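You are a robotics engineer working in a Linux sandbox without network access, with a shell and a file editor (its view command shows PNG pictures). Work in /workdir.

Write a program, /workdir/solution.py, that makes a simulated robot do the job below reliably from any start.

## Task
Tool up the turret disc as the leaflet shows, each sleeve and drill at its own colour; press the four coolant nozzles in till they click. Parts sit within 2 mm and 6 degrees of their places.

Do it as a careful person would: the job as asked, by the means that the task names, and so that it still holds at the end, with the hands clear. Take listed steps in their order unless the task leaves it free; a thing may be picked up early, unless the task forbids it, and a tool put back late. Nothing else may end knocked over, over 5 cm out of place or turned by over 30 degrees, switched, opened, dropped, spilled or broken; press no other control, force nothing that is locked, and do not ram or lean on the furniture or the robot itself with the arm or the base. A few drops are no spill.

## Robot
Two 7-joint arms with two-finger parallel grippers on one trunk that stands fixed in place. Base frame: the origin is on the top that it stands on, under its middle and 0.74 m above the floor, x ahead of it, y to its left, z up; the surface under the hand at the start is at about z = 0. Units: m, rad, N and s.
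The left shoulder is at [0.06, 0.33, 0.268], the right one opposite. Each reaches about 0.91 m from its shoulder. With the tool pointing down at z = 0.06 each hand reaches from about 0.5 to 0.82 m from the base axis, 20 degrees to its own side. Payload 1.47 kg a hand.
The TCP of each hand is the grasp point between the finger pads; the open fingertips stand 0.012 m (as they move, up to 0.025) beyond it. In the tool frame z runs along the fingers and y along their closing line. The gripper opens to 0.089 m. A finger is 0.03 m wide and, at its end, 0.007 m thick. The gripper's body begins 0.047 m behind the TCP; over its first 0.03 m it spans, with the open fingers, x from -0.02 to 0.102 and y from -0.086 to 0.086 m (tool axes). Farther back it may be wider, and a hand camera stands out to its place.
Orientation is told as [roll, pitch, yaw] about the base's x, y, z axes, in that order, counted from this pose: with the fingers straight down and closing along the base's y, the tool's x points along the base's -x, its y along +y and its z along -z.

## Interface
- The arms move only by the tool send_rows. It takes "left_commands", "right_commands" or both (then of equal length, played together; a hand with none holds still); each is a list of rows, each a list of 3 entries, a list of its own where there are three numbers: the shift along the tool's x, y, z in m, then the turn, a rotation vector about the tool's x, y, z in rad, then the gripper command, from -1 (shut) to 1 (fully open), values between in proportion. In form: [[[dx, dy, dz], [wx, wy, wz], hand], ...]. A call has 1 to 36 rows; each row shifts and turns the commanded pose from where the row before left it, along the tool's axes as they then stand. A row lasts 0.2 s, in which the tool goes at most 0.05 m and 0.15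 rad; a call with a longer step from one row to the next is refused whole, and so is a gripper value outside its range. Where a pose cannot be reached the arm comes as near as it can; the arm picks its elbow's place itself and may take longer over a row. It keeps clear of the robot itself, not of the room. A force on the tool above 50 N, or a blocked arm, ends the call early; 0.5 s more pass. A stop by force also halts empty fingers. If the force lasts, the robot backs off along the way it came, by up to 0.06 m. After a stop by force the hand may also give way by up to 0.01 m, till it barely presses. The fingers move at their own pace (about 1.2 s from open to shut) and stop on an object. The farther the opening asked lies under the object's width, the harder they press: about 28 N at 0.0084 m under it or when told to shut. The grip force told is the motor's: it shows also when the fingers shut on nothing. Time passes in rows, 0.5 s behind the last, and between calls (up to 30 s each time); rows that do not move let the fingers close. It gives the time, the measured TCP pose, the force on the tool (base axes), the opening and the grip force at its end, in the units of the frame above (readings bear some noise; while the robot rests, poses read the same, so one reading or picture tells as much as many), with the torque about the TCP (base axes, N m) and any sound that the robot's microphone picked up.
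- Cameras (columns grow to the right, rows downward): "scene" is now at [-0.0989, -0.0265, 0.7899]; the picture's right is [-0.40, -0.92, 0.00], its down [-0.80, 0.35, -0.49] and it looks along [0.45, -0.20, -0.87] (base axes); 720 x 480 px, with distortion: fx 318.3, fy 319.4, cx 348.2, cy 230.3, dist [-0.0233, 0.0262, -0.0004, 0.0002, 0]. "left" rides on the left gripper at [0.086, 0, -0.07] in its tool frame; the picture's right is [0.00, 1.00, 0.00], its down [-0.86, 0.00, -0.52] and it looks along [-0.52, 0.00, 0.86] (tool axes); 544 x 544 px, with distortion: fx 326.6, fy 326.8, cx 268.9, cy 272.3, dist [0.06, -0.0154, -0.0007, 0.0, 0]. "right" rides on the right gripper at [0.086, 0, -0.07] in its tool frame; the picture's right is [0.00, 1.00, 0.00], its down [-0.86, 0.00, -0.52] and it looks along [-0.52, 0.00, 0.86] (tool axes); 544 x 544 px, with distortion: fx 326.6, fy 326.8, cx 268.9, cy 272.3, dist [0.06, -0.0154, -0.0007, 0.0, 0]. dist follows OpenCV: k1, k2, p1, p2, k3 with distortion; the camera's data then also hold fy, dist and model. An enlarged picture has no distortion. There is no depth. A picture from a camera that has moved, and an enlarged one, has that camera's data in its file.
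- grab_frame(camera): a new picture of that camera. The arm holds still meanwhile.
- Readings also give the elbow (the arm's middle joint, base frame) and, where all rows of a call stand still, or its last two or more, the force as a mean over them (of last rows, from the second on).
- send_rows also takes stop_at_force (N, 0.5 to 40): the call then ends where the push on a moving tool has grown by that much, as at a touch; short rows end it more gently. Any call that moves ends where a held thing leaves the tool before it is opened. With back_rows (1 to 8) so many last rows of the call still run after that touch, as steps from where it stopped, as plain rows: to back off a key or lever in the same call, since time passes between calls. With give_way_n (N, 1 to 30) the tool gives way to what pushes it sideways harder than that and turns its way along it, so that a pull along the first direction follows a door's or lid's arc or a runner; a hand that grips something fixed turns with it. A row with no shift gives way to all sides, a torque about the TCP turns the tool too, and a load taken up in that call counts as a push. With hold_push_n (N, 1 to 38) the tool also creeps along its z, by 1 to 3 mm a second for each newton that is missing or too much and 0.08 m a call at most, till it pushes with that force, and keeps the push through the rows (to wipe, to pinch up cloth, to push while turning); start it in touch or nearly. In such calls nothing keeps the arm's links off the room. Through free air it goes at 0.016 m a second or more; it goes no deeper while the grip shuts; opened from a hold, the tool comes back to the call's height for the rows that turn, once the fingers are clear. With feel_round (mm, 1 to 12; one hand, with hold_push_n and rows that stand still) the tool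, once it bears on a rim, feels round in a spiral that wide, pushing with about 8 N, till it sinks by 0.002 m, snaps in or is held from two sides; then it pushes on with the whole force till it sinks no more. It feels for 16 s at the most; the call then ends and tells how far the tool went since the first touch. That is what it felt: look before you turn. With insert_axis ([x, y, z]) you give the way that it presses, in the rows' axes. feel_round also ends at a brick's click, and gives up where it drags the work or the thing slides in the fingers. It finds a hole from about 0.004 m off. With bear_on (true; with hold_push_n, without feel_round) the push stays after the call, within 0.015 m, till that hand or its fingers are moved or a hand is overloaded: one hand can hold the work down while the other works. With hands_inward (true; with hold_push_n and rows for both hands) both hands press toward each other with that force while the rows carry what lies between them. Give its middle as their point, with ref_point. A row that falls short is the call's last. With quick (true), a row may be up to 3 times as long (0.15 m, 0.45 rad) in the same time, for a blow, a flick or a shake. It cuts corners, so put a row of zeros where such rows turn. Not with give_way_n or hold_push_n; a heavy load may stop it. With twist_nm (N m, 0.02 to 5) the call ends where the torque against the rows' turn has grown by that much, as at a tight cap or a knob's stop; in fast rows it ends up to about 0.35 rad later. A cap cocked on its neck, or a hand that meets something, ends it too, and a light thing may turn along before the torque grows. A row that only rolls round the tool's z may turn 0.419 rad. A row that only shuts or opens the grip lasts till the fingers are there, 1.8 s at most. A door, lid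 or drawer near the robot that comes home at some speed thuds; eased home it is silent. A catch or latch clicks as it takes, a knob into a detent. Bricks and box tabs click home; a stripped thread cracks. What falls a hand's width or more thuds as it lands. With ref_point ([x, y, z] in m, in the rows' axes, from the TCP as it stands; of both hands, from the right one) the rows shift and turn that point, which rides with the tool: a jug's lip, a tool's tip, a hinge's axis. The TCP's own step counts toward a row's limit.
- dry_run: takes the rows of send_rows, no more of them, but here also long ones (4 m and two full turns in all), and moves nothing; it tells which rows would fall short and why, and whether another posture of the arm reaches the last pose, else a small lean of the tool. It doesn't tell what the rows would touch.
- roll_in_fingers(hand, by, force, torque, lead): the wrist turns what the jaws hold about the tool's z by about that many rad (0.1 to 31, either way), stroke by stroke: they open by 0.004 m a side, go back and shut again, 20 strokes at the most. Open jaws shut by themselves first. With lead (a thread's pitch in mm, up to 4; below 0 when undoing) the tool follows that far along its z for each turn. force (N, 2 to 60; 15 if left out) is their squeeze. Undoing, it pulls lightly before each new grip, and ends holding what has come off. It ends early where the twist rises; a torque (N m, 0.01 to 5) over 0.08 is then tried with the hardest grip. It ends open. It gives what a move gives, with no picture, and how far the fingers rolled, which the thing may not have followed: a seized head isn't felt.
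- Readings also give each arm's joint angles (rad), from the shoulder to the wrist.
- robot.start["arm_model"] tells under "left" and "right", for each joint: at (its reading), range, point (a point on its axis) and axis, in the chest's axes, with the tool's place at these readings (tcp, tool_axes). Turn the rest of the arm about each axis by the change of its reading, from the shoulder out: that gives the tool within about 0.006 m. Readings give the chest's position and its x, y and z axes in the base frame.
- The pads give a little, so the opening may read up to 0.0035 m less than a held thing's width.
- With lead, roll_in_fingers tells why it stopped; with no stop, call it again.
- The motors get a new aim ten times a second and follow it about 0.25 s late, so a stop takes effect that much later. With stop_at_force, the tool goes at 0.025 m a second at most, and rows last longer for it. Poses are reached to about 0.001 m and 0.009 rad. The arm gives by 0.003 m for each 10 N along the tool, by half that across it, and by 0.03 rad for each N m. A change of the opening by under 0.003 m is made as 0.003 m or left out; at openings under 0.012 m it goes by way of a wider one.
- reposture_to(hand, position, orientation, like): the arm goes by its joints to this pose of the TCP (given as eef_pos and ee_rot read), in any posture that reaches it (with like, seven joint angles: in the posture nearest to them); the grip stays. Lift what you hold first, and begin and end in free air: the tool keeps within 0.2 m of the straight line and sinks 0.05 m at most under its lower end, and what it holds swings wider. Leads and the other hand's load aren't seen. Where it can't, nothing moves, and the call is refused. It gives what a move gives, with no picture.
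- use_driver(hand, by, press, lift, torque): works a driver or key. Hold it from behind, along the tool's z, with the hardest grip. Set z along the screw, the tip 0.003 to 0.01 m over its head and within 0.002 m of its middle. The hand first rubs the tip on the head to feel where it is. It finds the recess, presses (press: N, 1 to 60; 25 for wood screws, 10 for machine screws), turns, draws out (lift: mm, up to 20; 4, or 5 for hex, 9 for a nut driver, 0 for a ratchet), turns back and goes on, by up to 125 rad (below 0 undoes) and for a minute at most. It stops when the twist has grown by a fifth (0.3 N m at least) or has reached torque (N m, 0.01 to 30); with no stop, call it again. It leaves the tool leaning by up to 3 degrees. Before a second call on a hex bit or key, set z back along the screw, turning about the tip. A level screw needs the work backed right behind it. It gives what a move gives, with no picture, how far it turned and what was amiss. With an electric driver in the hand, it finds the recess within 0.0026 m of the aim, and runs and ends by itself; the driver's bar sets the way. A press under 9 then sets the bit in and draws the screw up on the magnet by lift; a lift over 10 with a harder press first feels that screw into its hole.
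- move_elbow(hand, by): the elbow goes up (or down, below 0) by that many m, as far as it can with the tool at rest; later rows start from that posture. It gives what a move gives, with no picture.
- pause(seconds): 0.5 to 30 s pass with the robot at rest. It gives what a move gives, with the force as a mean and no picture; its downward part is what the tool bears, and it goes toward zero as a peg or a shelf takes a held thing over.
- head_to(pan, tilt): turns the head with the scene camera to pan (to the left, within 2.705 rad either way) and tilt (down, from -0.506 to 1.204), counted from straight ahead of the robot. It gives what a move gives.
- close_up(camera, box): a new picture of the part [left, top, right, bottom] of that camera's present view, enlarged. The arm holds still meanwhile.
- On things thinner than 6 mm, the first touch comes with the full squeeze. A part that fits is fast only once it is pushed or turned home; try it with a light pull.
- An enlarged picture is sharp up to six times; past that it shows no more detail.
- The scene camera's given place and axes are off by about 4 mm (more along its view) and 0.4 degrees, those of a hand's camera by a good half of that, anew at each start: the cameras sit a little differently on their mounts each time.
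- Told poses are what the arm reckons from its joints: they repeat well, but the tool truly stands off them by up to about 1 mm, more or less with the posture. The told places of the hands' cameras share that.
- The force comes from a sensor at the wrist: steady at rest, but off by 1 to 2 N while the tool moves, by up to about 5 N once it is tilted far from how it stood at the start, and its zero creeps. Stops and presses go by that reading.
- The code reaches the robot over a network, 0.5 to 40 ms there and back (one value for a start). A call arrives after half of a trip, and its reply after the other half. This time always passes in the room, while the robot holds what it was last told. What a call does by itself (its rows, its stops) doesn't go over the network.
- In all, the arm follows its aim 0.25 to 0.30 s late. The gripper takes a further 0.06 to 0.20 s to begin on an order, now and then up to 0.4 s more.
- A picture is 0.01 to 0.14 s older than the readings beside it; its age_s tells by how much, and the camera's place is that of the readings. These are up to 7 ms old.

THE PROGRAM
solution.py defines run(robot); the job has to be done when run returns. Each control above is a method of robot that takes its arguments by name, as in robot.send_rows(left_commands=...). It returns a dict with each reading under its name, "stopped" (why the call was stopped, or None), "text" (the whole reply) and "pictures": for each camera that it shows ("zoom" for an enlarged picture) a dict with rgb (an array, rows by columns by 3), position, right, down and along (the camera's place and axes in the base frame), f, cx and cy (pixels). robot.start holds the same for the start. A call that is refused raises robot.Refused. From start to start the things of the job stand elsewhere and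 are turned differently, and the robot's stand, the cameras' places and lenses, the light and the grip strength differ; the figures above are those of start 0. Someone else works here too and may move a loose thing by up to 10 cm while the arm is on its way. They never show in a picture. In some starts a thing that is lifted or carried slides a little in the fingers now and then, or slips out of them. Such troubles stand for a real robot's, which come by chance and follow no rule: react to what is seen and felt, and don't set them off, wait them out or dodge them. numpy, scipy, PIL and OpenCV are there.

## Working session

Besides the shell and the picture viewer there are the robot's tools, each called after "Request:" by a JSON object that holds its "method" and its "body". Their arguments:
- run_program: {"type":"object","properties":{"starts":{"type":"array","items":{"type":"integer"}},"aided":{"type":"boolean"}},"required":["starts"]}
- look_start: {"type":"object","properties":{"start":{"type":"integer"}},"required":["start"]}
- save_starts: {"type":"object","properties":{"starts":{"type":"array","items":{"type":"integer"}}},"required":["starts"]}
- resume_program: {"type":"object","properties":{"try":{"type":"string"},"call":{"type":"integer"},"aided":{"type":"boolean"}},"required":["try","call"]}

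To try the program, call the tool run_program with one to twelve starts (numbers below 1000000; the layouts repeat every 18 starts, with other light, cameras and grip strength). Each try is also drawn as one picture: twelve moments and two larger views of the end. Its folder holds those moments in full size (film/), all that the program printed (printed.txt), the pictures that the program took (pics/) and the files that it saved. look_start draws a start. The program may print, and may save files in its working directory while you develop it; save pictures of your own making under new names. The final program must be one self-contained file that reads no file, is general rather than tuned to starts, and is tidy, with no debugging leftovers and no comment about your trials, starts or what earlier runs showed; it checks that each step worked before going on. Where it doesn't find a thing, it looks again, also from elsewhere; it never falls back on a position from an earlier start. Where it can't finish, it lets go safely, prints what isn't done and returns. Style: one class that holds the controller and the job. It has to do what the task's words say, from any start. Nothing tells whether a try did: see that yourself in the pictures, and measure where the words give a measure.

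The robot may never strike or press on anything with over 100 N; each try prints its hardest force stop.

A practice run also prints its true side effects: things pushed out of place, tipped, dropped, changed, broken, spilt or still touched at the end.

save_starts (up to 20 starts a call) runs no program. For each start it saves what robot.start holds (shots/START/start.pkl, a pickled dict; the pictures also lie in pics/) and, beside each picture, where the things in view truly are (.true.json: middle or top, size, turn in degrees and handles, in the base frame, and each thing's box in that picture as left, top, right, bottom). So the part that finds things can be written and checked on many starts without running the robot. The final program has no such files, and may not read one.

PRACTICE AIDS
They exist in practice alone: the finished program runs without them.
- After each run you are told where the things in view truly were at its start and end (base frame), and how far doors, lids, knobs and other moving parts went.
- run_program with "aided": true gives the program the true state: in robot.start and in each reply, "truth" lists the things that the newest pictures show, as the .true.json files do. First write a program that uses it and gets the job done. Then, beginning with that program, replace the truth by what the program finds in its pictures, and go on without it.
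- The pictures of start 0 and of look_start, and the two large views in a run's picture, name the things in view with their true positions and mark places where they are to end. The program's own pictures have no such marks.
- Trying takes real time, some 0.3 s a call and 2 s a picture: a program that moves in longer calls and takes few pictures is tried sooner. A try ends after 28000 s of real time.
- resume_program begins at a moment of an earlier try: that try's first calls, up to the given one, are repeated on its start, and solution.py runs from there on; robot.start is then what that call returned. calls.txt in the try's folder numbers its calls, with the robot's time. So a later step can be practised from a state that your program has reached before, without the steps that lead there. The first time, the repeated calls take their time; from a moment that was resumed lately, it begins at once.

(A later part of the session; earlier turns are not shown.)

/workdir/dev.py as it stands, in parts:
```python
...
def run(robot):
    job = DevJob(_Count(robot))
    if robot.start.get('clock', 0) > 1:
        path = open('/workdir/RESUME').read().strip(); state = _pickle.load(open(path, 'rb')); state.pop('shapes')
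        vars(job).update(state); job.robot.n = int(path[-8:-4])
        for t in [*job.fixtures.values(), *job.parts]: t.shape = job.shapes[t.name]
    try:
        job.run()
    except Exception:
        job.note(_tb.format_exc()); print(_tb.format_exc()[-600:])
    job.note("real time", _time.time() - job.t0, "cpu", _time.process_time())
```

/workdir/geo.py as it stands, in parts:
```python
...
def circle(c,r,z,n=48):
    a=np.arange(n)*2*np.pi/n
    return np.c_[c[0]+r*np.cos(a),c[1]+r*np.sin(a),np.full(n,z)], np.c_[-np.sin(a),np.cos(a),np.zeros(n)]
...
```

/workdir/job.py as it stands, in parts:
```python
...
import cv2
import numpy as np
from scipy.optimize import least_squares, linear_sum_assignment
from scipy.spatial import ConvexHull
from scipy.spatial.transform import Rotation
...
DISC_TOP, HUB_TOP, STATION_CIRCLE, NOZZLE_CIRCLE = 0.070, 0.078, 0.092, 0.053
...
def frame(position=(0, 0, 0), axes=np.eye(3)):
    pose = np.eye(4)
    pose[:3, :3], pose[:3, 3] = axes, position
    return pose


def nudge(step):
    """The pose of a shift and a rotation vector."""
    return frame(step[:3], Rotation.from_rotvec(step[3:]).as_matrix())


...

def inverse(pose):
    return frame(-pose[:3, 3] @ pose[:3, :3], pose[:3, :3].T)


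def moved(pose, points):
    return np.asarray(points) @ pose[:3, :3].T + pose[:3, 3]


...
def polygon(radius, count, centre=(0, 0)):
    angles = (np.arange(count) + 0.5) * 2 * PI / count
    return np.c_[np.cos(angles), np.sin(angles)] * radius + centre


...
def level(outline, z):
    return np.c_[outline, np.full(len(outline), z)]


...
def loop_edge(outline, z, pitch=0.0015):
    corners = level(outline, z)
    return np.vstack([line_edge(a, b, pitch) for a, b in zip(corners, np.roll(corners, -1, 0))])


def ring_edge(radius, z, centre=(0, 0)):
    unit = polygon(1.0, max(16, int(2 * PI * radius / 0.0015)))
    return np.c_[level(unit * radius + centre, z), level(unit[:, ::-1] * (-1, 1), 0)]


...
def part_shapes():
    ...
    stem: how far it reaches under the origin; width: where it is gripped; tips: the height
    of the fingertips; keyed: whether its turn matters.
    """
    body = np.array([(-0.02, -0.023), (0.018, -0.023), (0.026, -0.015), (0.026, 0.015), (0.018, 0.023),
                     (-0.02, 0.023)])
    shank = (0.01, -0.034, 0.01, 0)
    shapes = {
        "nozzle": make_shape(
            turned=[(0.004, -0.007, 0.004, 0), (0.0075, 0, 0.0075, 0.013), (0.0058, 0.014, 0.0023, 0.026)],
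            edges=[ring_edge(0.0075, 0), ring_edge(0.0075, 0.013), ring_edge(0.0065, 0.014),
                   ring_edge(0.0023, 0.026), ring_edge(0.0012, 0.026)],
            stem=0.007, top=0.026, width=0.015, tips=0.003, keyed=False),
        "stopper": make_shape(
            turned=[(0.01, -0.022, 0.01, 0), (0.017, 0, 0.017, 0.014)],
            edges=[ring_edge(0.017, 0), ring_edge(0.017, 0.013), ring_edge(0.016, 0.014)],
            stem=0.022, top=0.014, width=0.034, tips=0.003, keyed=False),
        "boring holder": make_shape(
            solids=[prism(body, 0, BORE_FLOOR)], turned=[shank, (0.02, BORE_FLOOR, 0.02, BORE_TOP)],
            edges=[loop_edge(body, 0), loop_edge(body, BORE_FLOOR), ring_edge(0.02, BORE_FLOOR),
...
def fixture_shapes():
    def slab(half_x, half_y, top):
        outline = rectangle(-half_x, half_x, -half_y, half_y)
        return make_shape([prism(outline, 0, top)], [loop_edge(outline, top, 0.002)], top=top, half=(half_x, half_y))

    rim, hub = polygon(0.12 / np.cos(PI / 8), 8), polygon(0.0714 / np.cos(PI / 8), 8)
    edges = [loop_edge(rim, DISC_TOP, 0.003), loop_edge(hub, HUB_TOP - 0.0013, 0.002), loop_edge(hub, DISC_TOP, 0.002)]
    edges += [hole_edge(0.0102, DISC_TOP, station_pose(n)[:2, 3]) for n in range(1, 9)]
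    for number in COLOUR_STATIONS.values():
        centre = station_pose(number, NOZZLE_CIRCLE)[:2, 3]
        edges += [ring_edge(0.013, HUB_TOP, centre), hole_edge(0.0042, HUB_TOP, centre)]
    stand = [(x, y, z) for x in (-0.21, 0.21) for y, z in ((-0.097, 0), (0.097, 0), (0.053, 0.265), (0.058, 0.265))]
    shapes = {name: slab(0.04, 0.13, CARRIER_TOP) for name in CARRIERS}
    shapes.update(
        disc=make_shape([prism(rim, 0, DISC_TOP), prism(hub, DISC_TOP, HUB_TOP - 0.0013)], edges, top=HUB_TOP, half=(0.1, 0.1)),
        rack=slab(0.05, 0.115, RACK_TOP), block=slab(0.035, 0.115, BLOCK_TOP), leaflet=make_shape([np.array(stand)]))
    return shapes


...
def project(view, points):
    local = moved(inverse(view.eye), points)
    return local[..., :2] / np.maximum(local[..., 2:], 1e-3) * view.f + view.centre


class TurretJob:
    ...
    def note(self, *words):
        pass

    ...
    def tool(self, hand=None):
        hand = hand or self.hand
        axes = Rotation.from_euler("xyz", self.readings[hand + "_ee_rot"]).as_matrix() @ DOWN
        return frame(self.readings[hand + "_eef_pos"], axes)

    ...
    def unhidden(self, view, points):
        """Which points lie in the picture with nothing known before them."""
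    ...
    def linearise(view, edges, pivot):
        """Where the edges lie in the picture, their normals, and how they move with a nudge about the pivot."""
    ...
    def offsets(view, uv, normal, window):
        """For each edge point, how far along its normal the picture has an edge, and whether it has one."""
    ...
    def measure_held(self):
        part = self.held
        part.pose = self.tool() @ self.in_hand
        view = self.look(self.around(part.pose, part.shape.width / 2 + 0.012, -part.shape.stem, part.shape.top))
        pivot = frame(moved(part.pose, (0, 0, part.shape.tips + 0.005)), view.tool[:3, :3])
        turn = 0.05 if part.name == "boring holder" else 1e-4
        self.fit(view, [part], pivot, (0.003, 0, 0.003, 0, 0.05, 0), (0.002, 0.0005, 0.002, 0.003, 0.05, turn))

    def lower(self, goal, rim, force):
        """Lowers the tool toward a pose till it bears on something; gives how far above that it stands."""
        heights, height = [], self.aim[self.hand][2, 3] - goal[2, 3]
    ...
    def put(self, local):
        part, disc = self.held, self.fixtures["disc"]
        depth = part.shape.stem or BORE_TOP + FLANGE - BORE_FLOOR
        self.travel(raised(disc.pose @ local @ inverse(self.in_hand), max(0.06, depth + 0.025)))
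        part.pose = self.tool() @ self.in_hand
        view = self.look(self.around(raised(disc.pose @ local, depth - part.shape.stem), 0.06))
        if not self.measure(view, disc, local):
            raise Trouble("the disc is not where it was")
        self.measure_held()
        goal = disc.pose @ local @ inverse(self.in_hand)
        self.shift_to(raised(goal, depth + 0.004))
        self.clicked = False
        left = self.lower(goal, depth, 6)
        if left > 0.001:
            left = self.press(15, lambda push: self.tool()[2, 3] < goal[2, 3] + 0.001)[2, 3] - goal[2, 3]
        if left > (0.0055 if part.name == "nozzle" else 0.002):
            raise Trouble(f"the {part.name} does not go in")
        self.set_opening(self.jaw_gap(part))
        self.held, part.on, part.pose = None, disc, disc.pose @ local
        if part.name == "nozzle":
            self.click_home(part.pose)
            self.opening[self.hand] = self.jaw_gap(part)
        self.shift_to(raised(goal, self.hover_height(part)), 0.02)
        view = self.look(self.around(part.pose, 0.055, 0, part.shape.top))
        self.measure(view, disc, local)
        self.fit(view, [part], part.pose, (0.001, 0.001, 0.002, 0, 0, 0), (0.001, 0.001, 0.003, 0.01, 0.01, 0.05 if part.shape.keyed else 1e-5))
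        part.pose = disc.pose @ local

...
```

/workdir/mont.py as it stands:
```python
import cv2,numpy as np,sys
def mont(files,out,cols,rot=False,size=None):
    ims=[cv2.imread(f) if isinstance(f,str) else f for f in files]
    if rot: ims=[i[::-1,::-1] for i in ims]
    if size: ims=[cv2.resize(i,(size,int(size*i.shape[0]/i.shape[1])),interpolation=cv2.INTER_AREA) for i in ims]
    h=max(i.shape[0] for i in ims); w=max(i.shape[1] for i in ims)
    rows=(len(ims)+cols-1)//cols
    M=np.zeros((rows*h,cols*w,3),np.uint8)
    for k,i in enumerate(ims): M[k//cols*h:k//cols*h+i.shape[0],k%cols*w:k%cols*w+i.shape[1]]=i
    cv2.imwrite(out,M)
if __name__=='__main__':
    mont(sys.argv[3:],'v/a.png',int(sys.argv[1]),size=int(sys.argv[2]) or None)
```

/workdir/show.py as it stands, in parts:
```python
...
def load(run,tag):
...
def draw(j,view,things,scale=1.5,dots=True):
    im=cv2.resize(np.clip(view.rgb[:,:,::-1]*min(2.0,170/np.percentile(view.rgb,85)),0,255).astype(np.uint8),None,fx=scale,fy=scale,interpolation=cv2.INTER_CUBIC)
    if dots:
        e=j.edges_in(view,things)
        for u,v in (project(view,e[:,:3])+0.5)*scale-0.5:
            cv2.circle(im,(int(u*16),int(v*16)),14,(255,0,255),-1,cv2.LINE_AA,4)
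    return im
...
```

```bash
cd /workdir; ./lg | tail -n +13
```

```text
[74s c43 v14] fit rack 1585 0.87 [-5.95  2.88 -0.29 -0.69  2.86 55.86]
[74s c44 v14] ===== nozzle right [-1.24  0.28  0.06  5.49  0.  ] [ 0.28  0.26  0.11  5.22 -0.  ]
[79s c47 v15] fit rack 460 0.75 [ 0.25  0.05 -0.    3.06  3.13  1.4 ]
[79s c47 v15] fit nozzle 129 0.84 [ 0.21 -0.15  0.    0.   -0.   -0.  ]
[82s c49 v15] down None [ 0.5 -0.2  0.3] [-0.46  0.42  0.09  2.   -4.   -0.14]
[83s c50 v15] shut 0.0147 27.9 [ 0.4 -0.3  0.4] [ 0.75  0.59  0.19  2.   -4.   -0.14]
[89s c54 v16] fit disc 397 0.9 [ 0.2   0.11  0.14  1.   -0.16 -0.2 ]
[89s c55 v17] fit nozzle 81 0.64 [  0.01   0.2   -1.77  -0.44 -32.37   0.  ]
[92s c57 v17] lower stopped in row 7 (ri 5.48 [ 0.2 -0.2  0.7] [0.04, 0.12, 0.0] [-0.12 -0.27 -5.48  1.    2.   -1.32]
[93s c58 v17] press [0.1 0.  0. ] [-1.1 -0.3  2.4] False
[94s c59 v17] press [-0.1  0.  -0.2] [-0.6  0.2  5.4] False
[95s c60 v17] press [-0.2  0.  -1.1] [-2.7 -0.3  9.9] False
[96s c61 v17] press [-0.2 -0.2 -1.7] [-2.2  0.2 12.5] False
[97s c62 v17] press [-0.2 -0.1 -2.1] [-1.6 -1.9 14.9] False
[98s c63 v17] press [-0.5  0.  -2.4] [-0.1 -1.4 16.1] False
[104s c68 v17] lower stopped in row 6 (ri 3.81 [ 0.5 -0.2  0.8] [0.01, 0.12, 0.01] [-0.06  1.   -3.81  2.   -3.   -0.  ]
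[106s c69 v17] press [-0.4 -0.3 -0.1] [0.2 0.2 3.2] False
[106s c70 v17] press [-0.1 -0.3 -0.1] [-0.5  0.   7.1] False
[107s c71 v17] press [ 0.5 -0.4 -0.5] [0.7 0.6 9.4] False
[108s c72 v17] press [-0.2  0.2 -0.8] [ 1.4 -0.3 11.5] False
[109s c73 v17] press [ 0.5  0.  -0.9] [ 0.9  0.6 15.1] False
[110s c74 v17] press [ 0.4  0.  -1.3] [ 1.1 -0.4 18.2] False
[111s c75 v17] press [-0.8 -0.1 -4.1] [-0.2  0.7 17.7] True
[112s c76 v17] clicked True [  0.44   0.36   0.29 -12.    -7.    -0.05]
[114s c78 v18] fit disc 517 0.79 [ 0.08 -0.17 -0.09  1.02 -1.08 -0.89]
[114s c78 v18] fit nozzle 129 0.85 [-0.14  0.02  1.51 13.26 12.63  0.  ]
[114s c79 v18] ===== nozzle right [-1.06  0.3   0.06  5.31  0.  ] [ 0.53  0.29  0.11  5.49 -0.  ]
[118s c82 v19] fit rack 441 0.72 [-0.12  0.27  0.24  1.27  3.26 -0.24]
[118s c82 v19] fit nozzle 129 0.85 [ 0.15 -0.08  0.    0.   -0.    0.  ]
[121s c84 v19] down None [0.4 0.1 0.3] [-0.25  0.16  0.63  2.   -2.    2.61]
[122s c85 v19] shut 0.0147 27.5 [0.4 0.1 0.4] [-0.25  0.16  0.63  2.   -2.    2.61]
[128s c89 v20] fit disc 427 0.75 [-0.33  0.31 -0.18 -0.93 -0.13  1.01]
[128s c90 v21] fit nozzle 81 0.62 [  0.58   0.23  -1.39   0.24 -33.21  -0.  ]
[132s c92 v21] lower stopped in row 6 (ri 5.89 [-0.4 -0.3  0.8] [-0.02, 0.06, 0.01] [ 0.4  -0.02 -5.89  0.99 -3.01 -2.35]
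[133s c93 v21] press [ 0.   0.1 -0.1] [-1.9 -1.   4.6] False
[134s c94 v21] press [-0.1  0.  -0.4] [-0.9 -1.2  7.2] False
[135s c95 v21] press [ 0.  -0.3 -0.8] [-1.   0.4  8.8] False
[136s c96 v21] press [ 0.  -0.2 -1.6] [-0.1 -1.5 11.1] False
[136s c97 v21] press [-0.1 -0.3 -2.1] [-1.1 -0.3 13.7] False
[137s c98 v21] press [-0.2 -0.6 -2.6] [-0.4 -0.4 17.1] False
[144s c103 v21] lower stopped in row 8 (ri 3.08 [ 0.  -0.2  0.6] [0.01, 0.05, 0.01] [-0.01  0.19 -3.08 -1.   -0.    0.99]
[145s c104 v21] press [-0.1  0.  -0.1] [0.7 0.1 2.8] False
[146s c105 v21] press [ 0.1  0.3 -0.2] [ 0.  -0.3  6.5] False
[147s c106 v21] press [ 0.3  0.2 -0.3] [0.8 1.  9.4] False
[148s c107 v21] press [ 0.9  0.3 -0.1] [-0.4  0.5 13.4] False
[149s c108 v21] press [ 0.9  0.4 -0.2] [ 0.6  0.5 14.8] False
[150s c109 v21] press [ 0.1  0.4 -0.2] [ 0.3  0.6 18.4] False
[151s c110 v21] press [-0.6 -0.7 -3.4] [ 1.9  0.6 16.9] True
[152s c111 v21] clicked True [  0.39  -0.64   0.32 -13.99 -14.01   0.89]
[153s c113 v22] fit disc 559 0.75 [ 0.11 -0.06  0.1   0.57 -0.81 -0.07]
[153s c113 v22] fit nozzle 155 0.12 [ 0.16  0.02  0.    4.58 -3.6   0.  ]
[153s c114 v22] ===== nozzle right [-0.91  0.33  0.06  5.15  0.  ] [ 0.22  0.34  0.11  5.28 -0.  ]
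[158s c117 v23] fit rack 426 0.77 [-0.22  0.17  0.24  2.11  5.24 -0.11]
[158s c117 v23] fit nozzle 91 0.79 [ 0.17 -0.08  0.   -0.   -0.   -0.  ]
[161s c119 v23] down None [ 0.1 -0.3  0.1] [-0.    0.4  -2.03  2.01  6.   -2.53]
[163s c120 v23] shut 0.0147 27.7 [ 0.1 -0.2  0.1] [ 0.17  0.53 -1.94  2.   -3.   -2.52]
[168s c124 v24] fit disc 129 0.06 [ 1.17  3.21  0.51 -0.65 -0.09 -4.85]
[168s c124 v24] real time 211.58606338500977 cpu 15.027428461
```

```bash
cd /workdir; python3 show.py 015 20 21 22_0 22_1 24 24r
```

```text
(no output)
```

View /workdir/v/a.png

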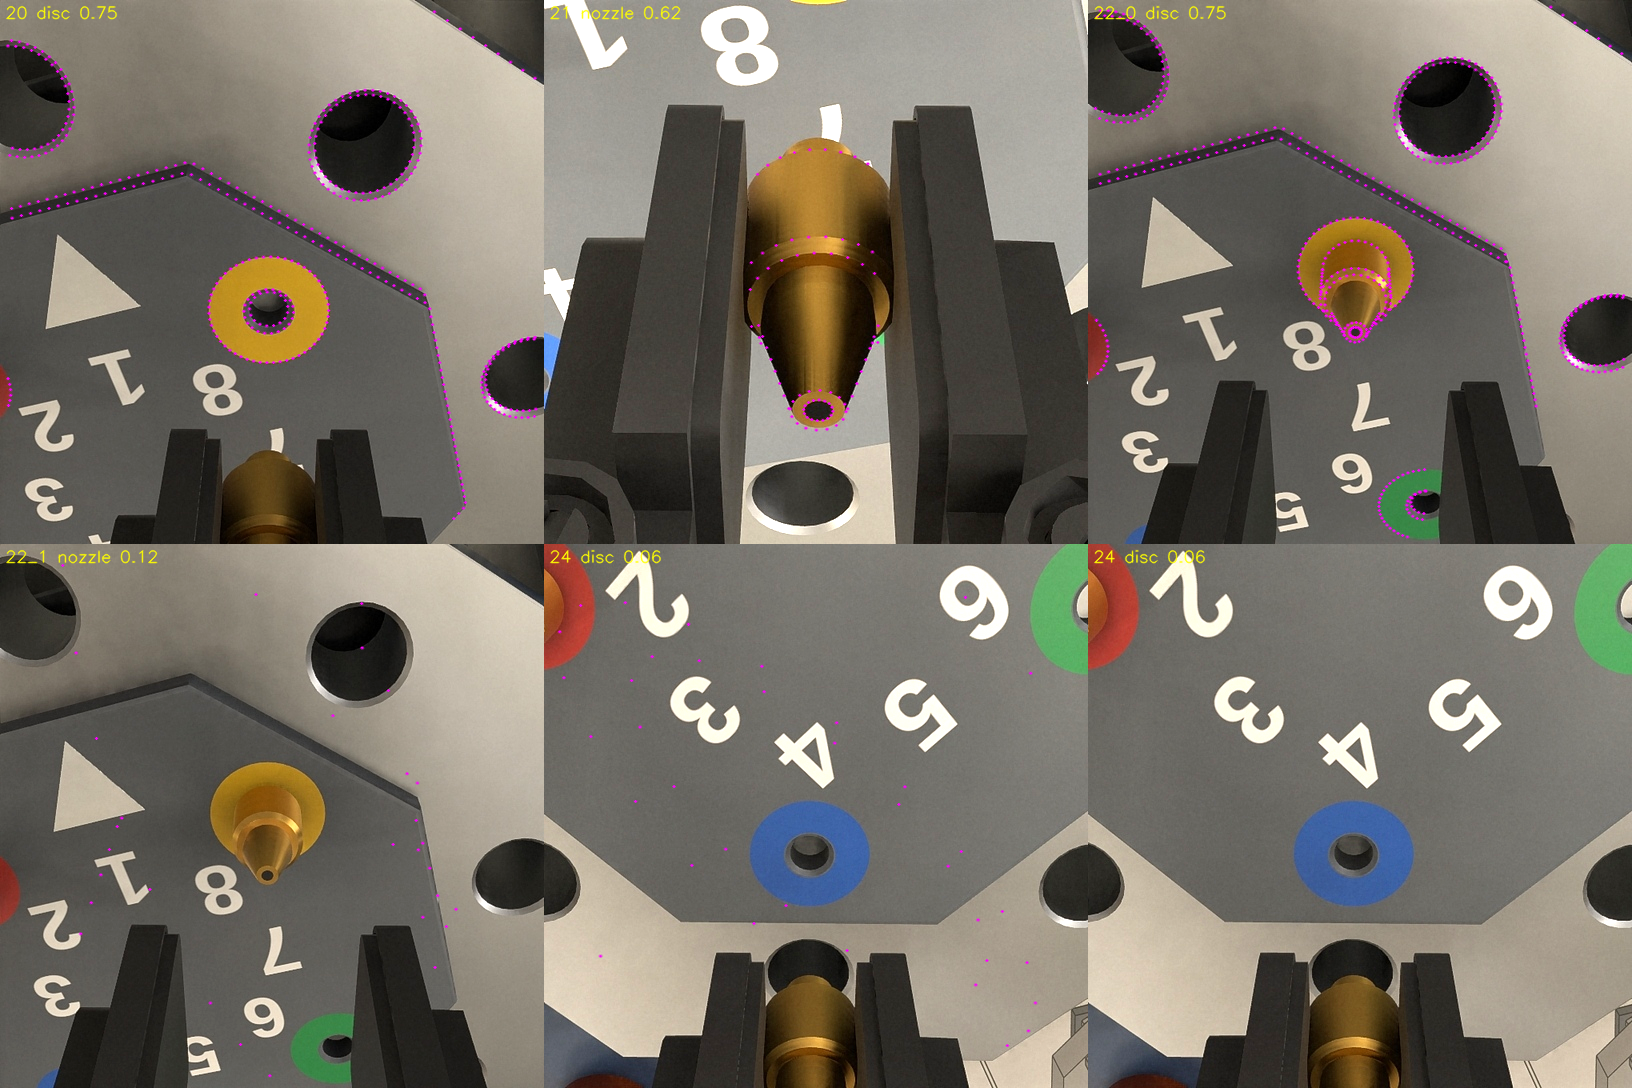

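```bash
cd /workdir; cat > m_rings.py <<'EOF'
from show import *
np.set_printoptions(suppress=True,precision=2,linewidth=200)
def ring(r,z,c=(0,0),n=60):
    unit=polygon(1.0,n); return np.c_[level(unit*r+c,z),level(unit[:,::-1]*(-1,1),0)]
def bundle(views,make,x0,wins=(5,3,2,1.5),free=(0.0005,0.0005,0.0003,0.003,0.003,0.01),prior=0.002,out=None,blind=0.0007):
    """views: list of (run,tag,index or None,'before'|'after')"""
    V=[]
    for run,tag,which in views:
        j,view,things,st=load(run,tag); t=things[0]
        if which=='after': t.pose=st['after'][0]
        U,_,W=np.linalg.svd(t.pose[:3,:3]); t.pose=frame(t.pose[:3,3],U@W)
        j.parts=[p for p in j.parts if abs(np.linalg.det(p.pose)-1)<1e-3]
        V.append((j,view,t,t.pose.copy()))
    x0=np.array(x0,float); ns=len(x0); x=np.r_[x0,np.zeros(6*len(V))]
    for w in wins:
        obs=[]; e=make(x[:ns])
        for i,(j,view,t,p0) in enumerate(V):
            t.pose=pose=p0@nudge(x[ns+6*i:ns+6*i+6]); P=moved(pose,e[:,:3]); E=np.c_[P,e[:,3:]@pose[:3,:3].T]
            ok=j.unhidden(view,P); uv,n,_=j.linearise(view,E,pose); off,found=j.offsets(view,uv,n,w)
            obs.append((uv+n*off[:,None],n,ok&found,ok))
        def res(x):
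            e=make(x[:ns]); out=[]
            for i,((j,v,t,p0),(q,n,ok,_)) in enumerate(zip(V,obs)):
                r=((project(v,moved(p0@nudge(x[ns+6*i:ns+6*i+6]),e[ok,:3]))-q[ok])*n[ok]).sum(1); out.append(r/np.sqrt(1+(r/(0.3*w))**2))
            return np.concatenate(out+[(x[ns:].reshape(-1,6)/free).ravel(),(x[:ns]-x0)/prior])
        s=least_squares(res,x,x_scale=1e-3); x=s.x
    print('med',np.median(abs(s.fun)),'shape',x[:ns]*1000); print(x[ns:].reshape(-1,6)*1000)
    ims=[]; e=make(x[:ns])
    for (j,view,t,p0),o in zip(V,obs):
        im=draw(j,view,[],1.0,False)
        for (u,v),good in zip(project(view,moved(t.pose,e[o[3],:3])),o[2][o[3]]): cv2.circle(im,(int(u*16),int(v*16)),12,(255,0,255) if good else (255,255,0),-1,cv2.LINE_AA,4)
        ims.append(im)
    mont(ims[:6],'v/a.png',3)
    return x[:ns]
EOF
cat > m_noz.py <<'EOF'
from m_rings import *
def make(x):
    return np.vstack([ring(x[0],0),ring(x[0],x[1]),ring(x[2],x[3]),ring(x[4],x[3]),ring(x[5],x[6]),ring(x[7],x[6]),ring(x[8],x[9])])
bundle([('015','17','before'),('015','21','before'),('008','17','before'),('011','17','before'),('015','18_1','before'),('015','15_1','after'),('015','19_1','after')],make,
 np.array([7.5,13,6.5,14,5.8,2.2,26,1.2,3.7,-7])/1000,wins=(8,5,3,2,1.5))
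EOF
python3 m_noz.py
```

```text
med 0.14698496852886925 shape [ 7.54 12.57  6.53 13.62  6.53  2.15 25.75  1.18  4.08 -6.43]
[[ 0.32 -0.81  0.14  0.21  0.1  -0.  ]
 [ 0.48 -0.04  0.24 -2.51  1.04  0.  ]
 [ 0.46 -0.18  0.36  0.18 -0.24  0.  ]
 [ 0.21 -0.08 -0.14  0.17  0.29  0.  ]
 [ 0.88 -0.64  0.23  1.11  1.66 -0.  ]
 [ 0.18 -0.1   0.03 -0.38 -0.48 -0.  ]
 [ 0.18 -0.11  0.01 -0.41 -0.19 -0.  ]]
```

View /workdir/v/a.png

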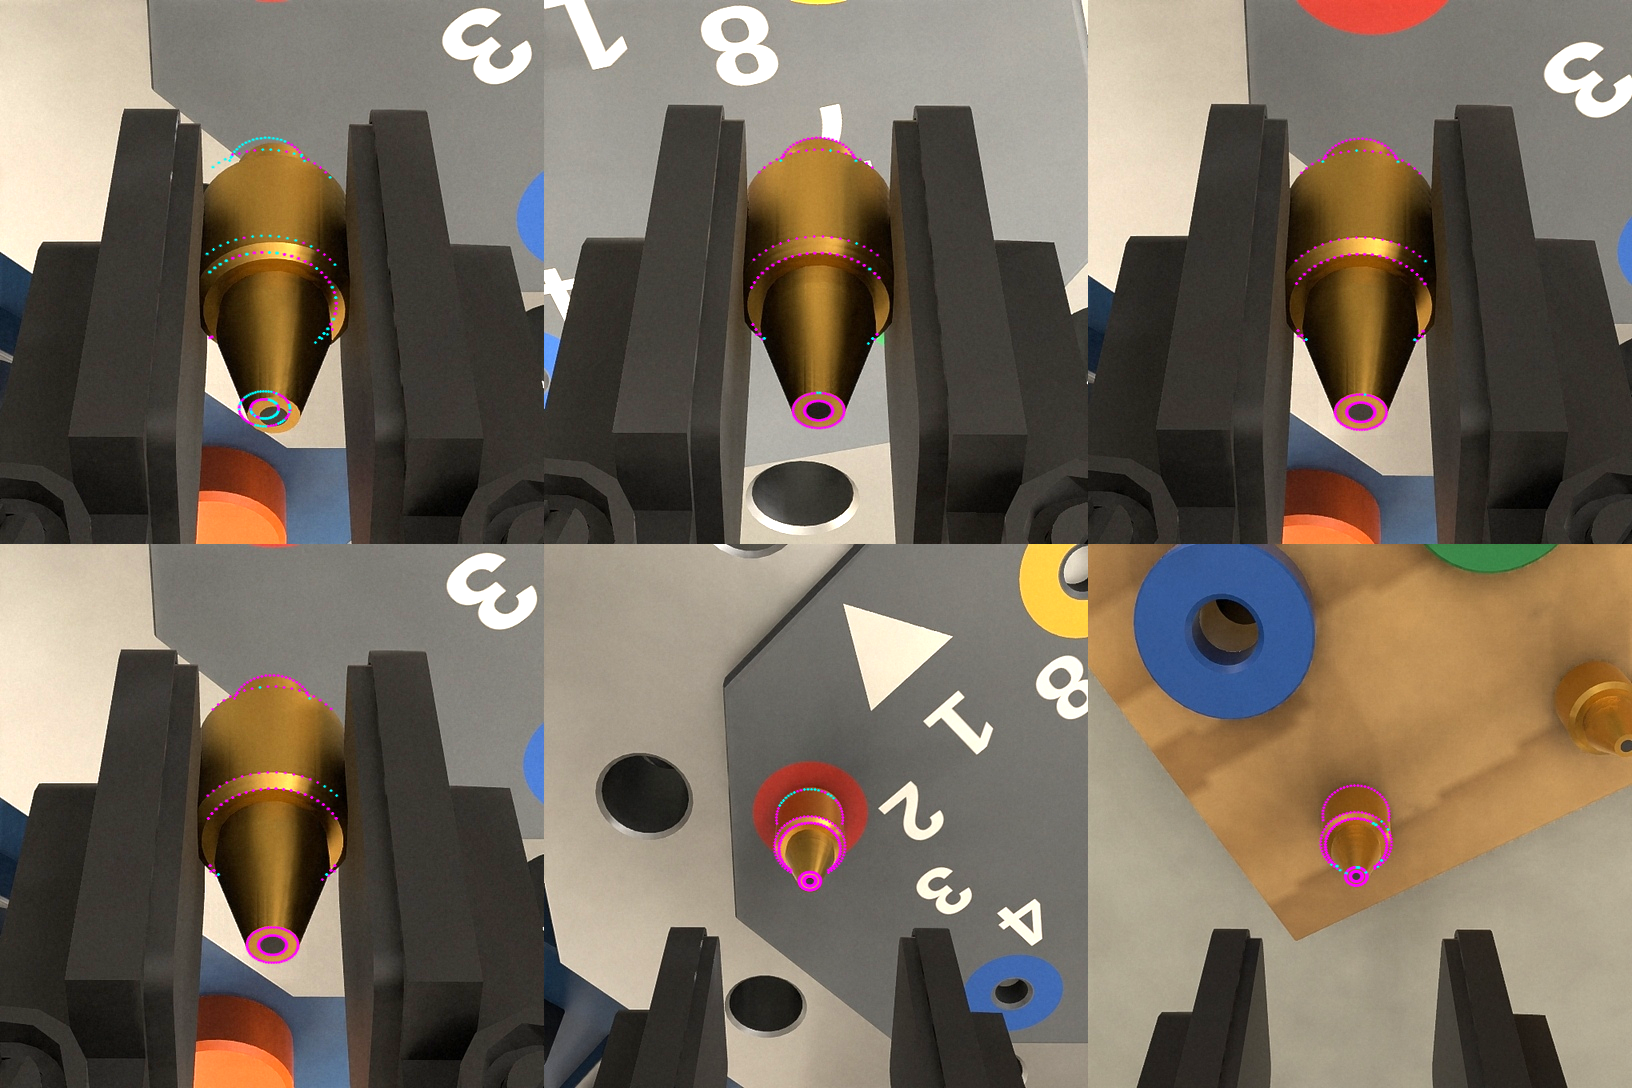

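```bash
cd /workdir; python3 - <<'EOF'
s=open('job.py').read()
def rep(a,b):
    global s
    assert s.count(a)==1,(s.count(a),a)
    s=s.replace(a,b)
rep('''def inverse(pose):
    return frame(-pose[:3, 3] @ pose[:3, :3], pose[:3, :3].T)


''','')
rep("import numpy as np\n","import numpy as np\nfrom numpy.linalg import inv as inverse\n")
rep("(0.0075, 0, 0.0075, 0.013), (0.0058, 0.014, 0.0023, 0.026)]","(0.0075, 0, 0.0075, 0.013), (0.0056, 0.014, 0.0022, 0.026)]")
rep('''edges=[ring_edge(0.0075, 0), ring_edge(0.0075, 0.013), ring_edge(0.0065, 0.014),
                   ring_edge(0.0023, 0.026), ring_edge(0.0012, 0.026)],''','''edges=[ring_edge(*ring) for ring in ((0.004, -0.0062), (0.0075, 0.0003), (0.0075, 0.0129), (0.0065, 0.014),
                                                 (0.0022, 0.026), (0.0012, 0.026))],''')
rep("loop_edge(hub, HUB_TOP - 0.0013, 0.002), loop_edge(hub, DISC_TOP, 0.002)]","loop_edge(hub, DISC_TOP, 0.002), loop_edge(hub, HUB_TOP - 0.0012, 0.002),\n             loop_edge(0.983 * hub, HUB_TOP, 0.002)]")
open('job.py','w').write(s)
d=open('dev.py').read()
d=d.replace("t.shape = job.shapes[t.name]","t.shape = job.shapes[t.name]; U, _, W = np.linalg.svd(t.pose[:3, :3]); t.pose = frame(t.pose[:3, 3], U @ W)")
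open('dev.py','w').write(d)
EOF
./build; ls runs/015_start0/states; echo /workdir/runs/015_start0/states/0078.pkl > RESUME
```

```text
0011.pkl
0078.pkl
0113.pkl
```

Request:
{"method": "resume_program", "body": {"try": "015_start0", "call": 78}}

```text
start 0: the program crashed; ended at 113 s after 0 calls; force stops 0; side effects: none; picture: runs/016_start0/film.png
truly, at the start (base frame, m): black roughing holder middle [0.303, -0.418, 0.035], turned -84.0 degrees; silver finishing holder middle [0.172, -0.054, 0.035], turned 97.0 degrees; gold threading holder middle [0.295, -0.039, 0.035], turned 97.0 degrees; orange blanking stopper middle [0.425, -0.388, 0.036], turned -84.0 degrees; boring holder middle [0.236, -0.062, 0.041], turned 97.0 degrees; boring holder middle [0.359, -0.046, 0.041], turned 97.0 degrees; boring holder middle [0.24, -0.412, 0.041], turned -84.0 degrees; boring holder middle [0.363, -0.398, 0.041], turned -84.0 degrees; green reducing sleeve middle [0.204, -0.543, 0.023], turned -87.0 degrees; machine reamer middle [0.224, 0.071, 0.063], turned -73.0 degrees; red reducing sleeve middle [0.26, -0.54, 0.023], turned -87.0 degrees; spotting drill middle [0.277, 0.088, 0.049], turned -73.0 degrees; yellow reducing sleeve middle [0.316, -0.536, 0.023], turned -87.0 degrees; core drill middle [0.331, 0.104, 0.054], turned -73.0 degrees; blue reducing sleeve middle [0.148, -0.546, 0.023], turned -87.0 degrees; stub drill middle [0.384, 0.121, 0.059], turned -73.0 degrees
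truly, at the end (base frame, m): black roughing holder middle [0.303, -0.418, 0.035], turned -84.0 degrees; silver finishing holder middle [0.172, -0.054, 0.035], turned 97.0 degrees; gold threading holder middle [0.295, -0.039, 0.035], turned 97.0 degrees; orange blanking stopper middle [0.425, -0.388, 0.036], turned -84.0 degrees; boring holder middle [0.236, -0.062, 0.041], turned 97.0 degrees; boring holder middle [0.359, -0.046, 0.041], turned 97.0 degrees; boring holder middle [0.24, -0.412, 0.041], turned -84.0 degrees; boring holder middle [0.363, -0.398, 0.041], turned -84.0 degrees; green reducing sleeve middle [0.204, -0.543, 0.023], turned -87.0 degrees; machine reamer middle [0.224, 0.071, 0.063], turned -73.0 degrees; red reducing sleeve middle [0.26, -0.54, 0.023], turned -87.0 degrees; spotting drill middle [0.277, 0.088, 0.049], turned -73.0 degrees; yellow reducing sleeve middle [0.316, -0.536, 0.023], turned -87.0 degrees; core drill middle [0.331, 0.104, 0.054], turned -73.0 degrees; stub drill middle [0.384, 0.121, 0.059], turned -73.0 degrees; coolant nozzle middle [0.313, -0.258, 0.088], turned -14.0 degrees
Traceback (most recent call last):
  File "solution.py", line 1115, in run
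    job = DevJob(_Count(robot))
  File "solution.py", line 1080, in __init__
    super().__init__(robot)
    ~~~~~~~~~~~~~~~~^^^^^^^
  File "solution.py", line 267, in __init__
    picture = robot.start["pictures"][hand]
              ~~~~~~~~~~~~~~~~~~~~~~~^^^^^^
KeyError: 'left'
```

```bash
cd /workdir; ./lg | grep -v " press "
```

```text
/workdir/runs/016_start0
```

Request:
{"method": "resume_program", "body": {"try": "015_start0", "call": 78}}

```text
start 0: the program ran to its end; ended at 178 s after 57 calls; force stops 0; side effects: turret nozzle8 is still touched; picture: runs/017_start0/film.png
truly, at the start (base frame, m): black roughing holder middle [0.303, -0.418, 0.035], turned -84.0 degrees; silver finishing holder middle [0.172, -0.054, 0.035], turned 97.0 degrees; gold threading holder middle [0.295, -0.039, 0.035], turned 97.0 degrees; orange blanking stopper middle [0.425, -0.388, 0.036], turned -84.0 degrees; boring holder middle [0.236, -0.062, 0.041], turned 97.0 degrees; boring holder middle [0.359, -0.046, 0.041], turned 97.0 degrees; boring holder middle [0.24, -0.412, 0.041], turned -84.0 degrees; boring holder middle [0.363, -0.398, 0.041], turned -84.0 degrees; green reducing sleeve middle [0.204, -0.543, 0.023], turned -87.0 degrees; machine reamer middle [0.224, 0.071, 0.063], turned -73.0 degrees; red reducing sleeve middle [0.26, -0.54, 0.023], turned -87.0 degrees; spotting drill middle [0.277, 0.088, 0.049], turned -73.0 degrees; yellow reducing sleeve middle [0.316, -0.536, 0.023], turned -87.0 degrees; core drill middle [0.331, 0.104, 0.054], turned -73.0 degrees; blue reducing sleeve middle [0.148, -0.546, 0.023], turned -87.0 degrees; stub drill middle [0.384, 0.121, 0.059], turned -73.0 degrees
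truly, at the end (base frame, m): black roughing holder middle [0.303, -0.418, 0.035], turned -84.0 degrees; silver finishing holder middle [0.172, -0.054, 0.035], turned 97.0 degrees; gold threading holder middle [0.295, -0.039, 0.035], turned 97.0 degrees; orange blanking stopper middle [0.425, -0.388, 0.036], turned -84.0 degrees; boring holder middle [0.236, -0.062, 0.041], turned 97.0 degrees; boring holder middle [0.359, -0.046, 0.041], turned 97.0 degrees; boring holder middle [0.24, -0.412, 0.041], turned -84.0 degrees; boring holder middle [0.363, -0.398, 0.041], turned -84.0 degrees; machine reamer middle [0.224, 0.071, 0.063], turned -73.0 degrees; red reducing sleeve middle [0.26, -0.54, 0.023], turned -87.0 degrees; spotting drill middle [0.277, 0.088, 0.049], turned -73.0 degrees; yellow reducing sleeve middle [0.316, -0.536, 0.023], turned -87.0 degrees; core drill middle [0.331, 0.104, 0.054], turned -73.0 degrees; stub drill middle [0.384, 0.121, 0.059], turned -73.0 degrees; coolant nozzle middle [0.313, -0.258, 0.088], turned -14.0 degrees; coolant nozzle middle [0.312, -0.183, 0.088], turned 15.0 degrees
Not done: the nozzle does not go in
```

```bash
cd /workdir; ./lg | grep -v " press "
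```

```text
/workdir/runs/017_start0
[114s c80 v18] ===== nozzle right [-1.06  0.3   0.06  5.31 -0.  ] [0.53 0.29 0.11 5.49 0.  ]
[118s c83 v19] fit rack 445 0.72 [-0.14  0.46  0.13  2.26  3.   -0.39]
[118s c83 v19] fit nozzle 129 0.84 [ 0.13 -0.09  0.    0.   -0.   -0.  ]
[122s c85 v19] down None [ 0.4 -0.3  0.3] [-0.29 -0.02  0.32 -4.    2.   -0.54]
[123s c86 v19] shut 0.0147 28.2 [ 0.5 -0.3  0.2] [-0.42 -0.06  0.32 -4.    2.   -0.54]
[130s c90 v20] fit disc 503 0.69 [-0.43  0.14 -0.19 -1.05  0.05  0.9 ]
[130s c91 v21] fit nozzle 88 0.77 [-0.07  0.15 -0.28 -1.07 -1.1  -0.  ]
[133s c93 v21] lower stopped in row 6 (ri 5.79 [ 0.  -0.3  0.4] [0.01, 0.06, 0.01] [ 0.13 -0.05 -5.79 -1.   -0.    0.69]
[145s c104 v21] lower stopped in row 7 (ri 3.29 [ 0.2 -0.3  0.8] [0.03, 0.08, 0.01] [-0.27 -0.16 -3.29  2.    2.    0.98]
[153s c112 v21] clicked True [  0.43  -0.66   0.41 -11.   -10.    -0.07]
[154s c114 v22] fit disc 630 0.72 [ 0.1   0.09  0.22 -1.34 -1.06 -0.53]
[154s c114 v22] fit nozzle 130 0.84 [ 0.13 -0.04 -0.2  -0.28 -2.96 -0.  ]
[154s c115 v22] ===== nozzle right [-0.91  0.33  0.06  5.15  0.  ] [ 0.22  0.34  0.11  5.28 -0.  ]
[159s c118 v23] fit rack 429 0.78 [ 0.07 -0.11  0.17  0.46  3.56 -1.01]
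[159s c118 v23] fit nozzle 129 0.83 [ 0.14 -0.06  0.    0.    0.   -0.  ]
[162s c120 v23] down None [ 0.1 -0.2  0. ] [ 0.1   0.76  0.39 -0.   -2.   -3.56]
[163s c121 v23] shut 0.0147 27.8 [ 0.3 -0.2  0.3] [ 0.15  0.84  0.29 -0.   -2.   -3.56]
[169s c125 v24] fit disc 428 0.79 [ 0.13  0.07 -0.09  0.93  1.22 -0.09]
[169s c126 v25] fit nozzle 88 0.83 [ 0.03  0.22  0.99  1.84  2.74 -0.  ]
[172s c128 v25] lower stopped in row 3 (ri 8.52 [-0.4 -0.4  0. ] [0.04, 0.04, 0.01] [-0.02  0.04 -8.52 -2.   -0.    0.48]
[178s c135 v25] real time 77.94031620025635 cpu 2.145831854
```

```bash
cd /workdir; ./lg | tail -9; tail -11 runs/017_start0/replies.txt | cut -c1-220; python3 show.py 017 21 25 24
```

```text
[169s c126 v25] fit nozzle 88 0.83 [ 0.03  0.22  0.99  1.84  2.74 -0.  ]
[172s c128 v25] lower stopped in row 3 (ri 8.52 [-0.4 -0.4  0. ] [0.04, 0.04, 0.01] [-0.02  0.04 -8.52 -2.   -0.    0.48]
[173s c129 v25] press [ 0.   0.  -0.2] [-0.4 -0.1  2.2] False
[174s c130 v25] press [-0.3 -0.2 -1. ] [-0.2 -1.1  4.8] False
[174s c131 v25] press [-0.3 -0.3 -1.5] [-1.2  0.6  8.1] False
[175s c132 v25] press [-0.4 -0.2 -1.9] [-1.1 -0.8 11.5] False
[176s c133 v25] press [-0.4 -0.3 -2.1] [ 0.5  0.2 12.8] False
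[177s c134 v25] press [-0.5 -0.2 -3. ] [-0.5 -0.3 15.5] False
[178s c135 v25] real time 77.94031620025635 cpu 2.145831854
123 dry_run right {'right_commands': 13} None None None F None w None None j None None ['every row is in reach']
124 send_rows right {'right_commands': 15} 168.9 [0.3865, -0.2572, 0.1663] [0.004, -0.002, -0.784] F [0.3, 0.0, 0.0] w 0.0147 27.8 j [0.188, -0.384, 0.03, 2.608, 0.014, 0.915, -2.15] None []
127 send_rows right {'right_commands': 3} 170.4 [0.3875, -0.2575, 0.1164] [0.002, -0.002, -0.784] F [0.2, -0.1, -0.3] w 0.0147 27.5 j [0.192, -0.274, 0.028, 2.679, 0.01, 0.735, -2.149] None []
128 send_rows right {'right_commands': 10, 'stop_at_force': 6} 171.6 [0.3875, -0.2574, 0.1142] [0.002, -0.002, -0.784] F [-0.4, -0.4, 0.0] w 0.0147 28.3 j [0.192, -0.271, 0.026, 2.681, 0.01, 0.728, -2.149] stopped in row
129 send_rows right {'right_commands': 2} 172.6 [0.3875, -0.2574, 0.114] [0.002, -0.002, -0.784] F [-0.8, -0.5, 2.2] w 0.0147 27.7 j [0.192, -0.269, 0.026, 2.681, 0.01, 0.726, -2.149] None []
130 send_rows right {'right_commands': 2} 173.5 [0.3872, -0.2576, 0.1132] [0.004, -0.003, -0.784] F [-0.6, -1.5, 4.8] w 0.0147 28.0 j [0.192, -0.269, 0.028, 2.684, 0.009, 0.721, -2.145] None []
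131 send_rows right {'right_commands': 2} 174.5 [0.3872, -0.2577, 0.1127] [0.005, -0.003, -0.784] F [-1.6, 0.2, 8.1] w 0.0147 27.7 j [0.192, -0.269, 0.026, 2.688, 0.012, 0.716, -2.149] None []
132 send_rows right {'right_commands': 2} 175.4 [0.3871, -0.2576, 0.1123] [0.007, -0.005, -0.784] F [-1.5, -1.2, 11.5] w 0.0147 27.5 j [0.192, -0.269, 0.028, 2.69, 0.01, 0.712, -2.147] None []
133 send_rows right {'right_commands': 2} 176.4 [0.3871, -0.2577, 0.1121] [0.011, -0.007, -0.784] F [0.1, -0.2, 12.8] w 0.0147 27.9 j [0.192, -0.272, 0.026, 2.695, 0.01, 0.707, -2.147] None []
134 send_rows right {'right_commands': 2} 177.3 [0.387, -0.2576, 0.1112] [0.011, -0.007, -0.784] F [-0.9, -0.7, 15.5] w 0.0147 27.7 j [0.192, -0.271, 0.026, 2.695, 0.01, 0.703, -2.147] None []
135 send_rows right {'right_commands': 3} 178.5 [0.3873, -0.2575, 0.1112] [0.004, -0.002, -0.784] F [1.8, 0.3, -2.4] w 0.0147 28.1 j [0.194, -0.264, 0.026, 2.686, 0.01, 0.714, -2.147] None []
```

View /workdir/v/a.png

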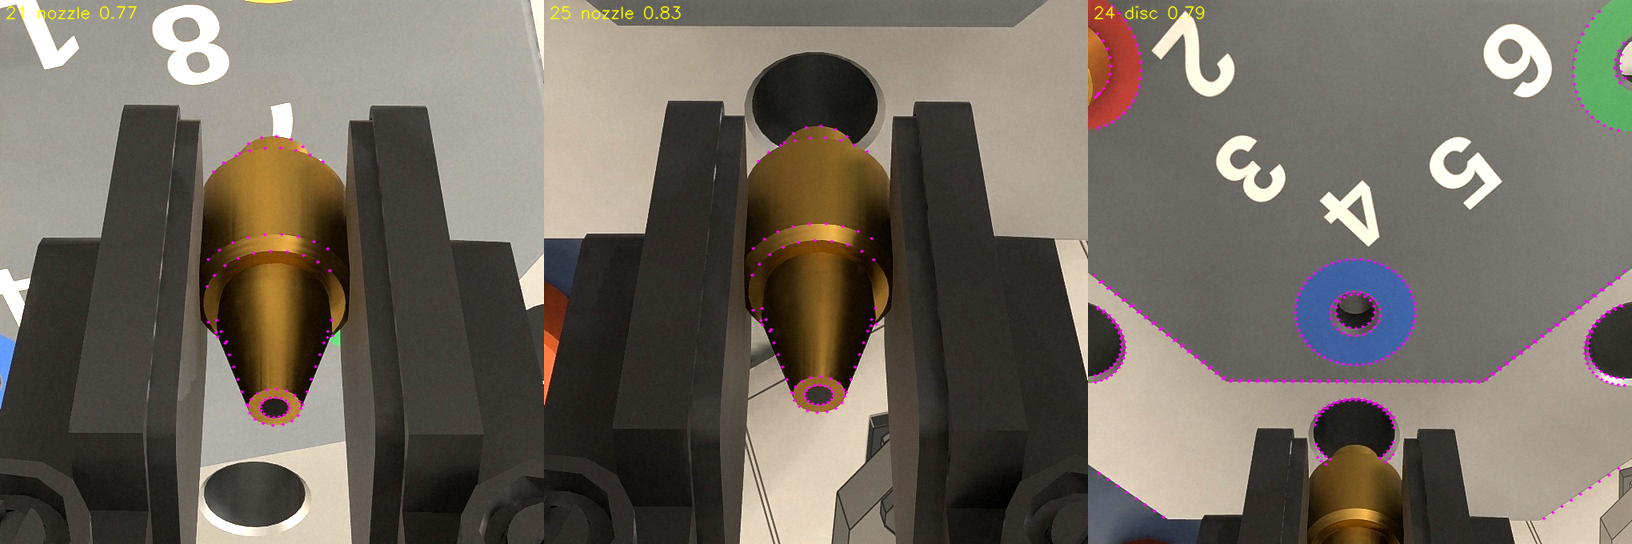

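```bash
cd /workdir; python3 - <<'EOF'
s=open('job.py').read()
def rep(a,b):
    global s
    assert s.count(a)==1,(s.count(a),a)
    s=s.replace(a,b)
rep('''(0.002, 0.0005, 0.002, 0.003, 0.05, turn))
''','''(0.002, 0.0005, 0.002, 0.003, 0.05, turn))
        if part.name == "nozzle":
            self.in_hand = inverse(view.tool) @ part.pose
''')
rep('''        if left > (0.0055 if part.name == "nozzle" else 0.002):
            raise''','''        allowed = 0.0045 if part.name == "nozzle" else 0.0015
        if left > allowed:
            self.measure_held()
            left = (self.tool() @ self.in_hand - disc.pose @ local)[2, 3]
            self.note("left", left)
        if left > allowed:
            raise''')
open('job.py','w').write(s)
EOF
./build; ls runs/017_start0/states; echo /workdir/runs/017_start0/states/0114.pkl > RESUME; tail -3 runs/017_start0/calls.txt
```

```text
0079.pkl
0114.pkl
133 176.4 s send_rows
134 177.3 s send_rows
135 178.5 s send_rows
```

Request:
{"method": "resume_program", "body": {"try": "017_start0", "call": 114}}

```text
start 0: the program ran to its end; ended at 312 s after 135 calls; force stops 0; side effects: none; picture: runs/018_start0/film.png
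truly, at the start (base frame, m): black roughing holder middle [0.303, -0.418, 0.035], turned -84.0 degrees; silver finishing holder middle [0.172, -0.054, 0.035], turned 97.0 degrees; gold threading holder middle [0.295, -0.039, 0.035], turned 97.0 degrees; orange blanking stopper middle [0.425, -0.388, 0.036], turned -84.0 degrees; boring holder middle [0.236, -0.062, 0.041], turned 97.0 degrees; boring holder middle [0.359, -0.046, 0.041], turned 97.0 degrees; boring holder middle [0.24, -0.412, 0.041], turned -84.0 degrees; boring holder middle [0.363, -0.398, 0.041], turned -84.0 degrees; green reducing sleeve middle [0.204, -0.543, 0.023], turned -87.0 degrees; machine reamer middle [0.224, 0.071, 0.063], turned -73.0 degrees; red reducing sleeve middle [0.26, -0.54, 0.023], turned -87.0 degrees; spotting drill middle [0.277, 0.088, 0.049], turned -73.0 degrees; yellow reducing sleeve middle [0.316, -0.536, 0.023], turned -87.0 degrees; core drill middle [0.331, 0.104, 0.054], turned -73.0 degrees; blue reducing sleeve middle [0.148, -0.546, 0.023], turned -87.0 degrees; stub drill middle [0.384, 0.121, 0.059], turned -73.0 degrees
truly, at the end (base frame, m): black roughing holder middle [0.303, -0.418, 0.035], turned -84.0 degrees; silver finishing holder middle [0.173, -0.054, 0.035], turned 97.0 degrees; gold threading holder middle [0.35, -0.11, 0.065], turned 90.0 degrees; orange blanking stopper middle [0.442, -0.22, 0.067], turned -90.0 degrees; boring holder middle [0.236, -0.063, 0.041], turned 98.0 degrees; boring holder middle [0.359, -0.046, 0.041], turned 98.0 degrees; boring holder middle [0.24, -0.412, 0.041], turned -84.0 degrees; machine reamer middle [0.224, 0.071, 0.063], turned -73.0 degrees; spotting drill middle [0.277, 0.088, 0.049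], turned -73.0 degrees; core drill middle [0.331, 0.104, 0.054], turned -73.0 degrees; stub drill middle [0.384, 0.121, 0.059], turned -73.0 degrees; coolant nozzle middle [0.312, -0.183, 0.088], turned 15.0 degrees; left holder carrier middle [0.267, -0.062, 0.02], turned -82.0 degrees; drill block middle [0.304, 0.096, 0.017], turned -73.0 degrees; right holder carrier middle [0.332, -0.398, 0.02], turned -84.0 degrees
Not done: a move ended early (stopped in row 7 (right hand): the held thing left the tool; the commanded pose is now the measured one)
```

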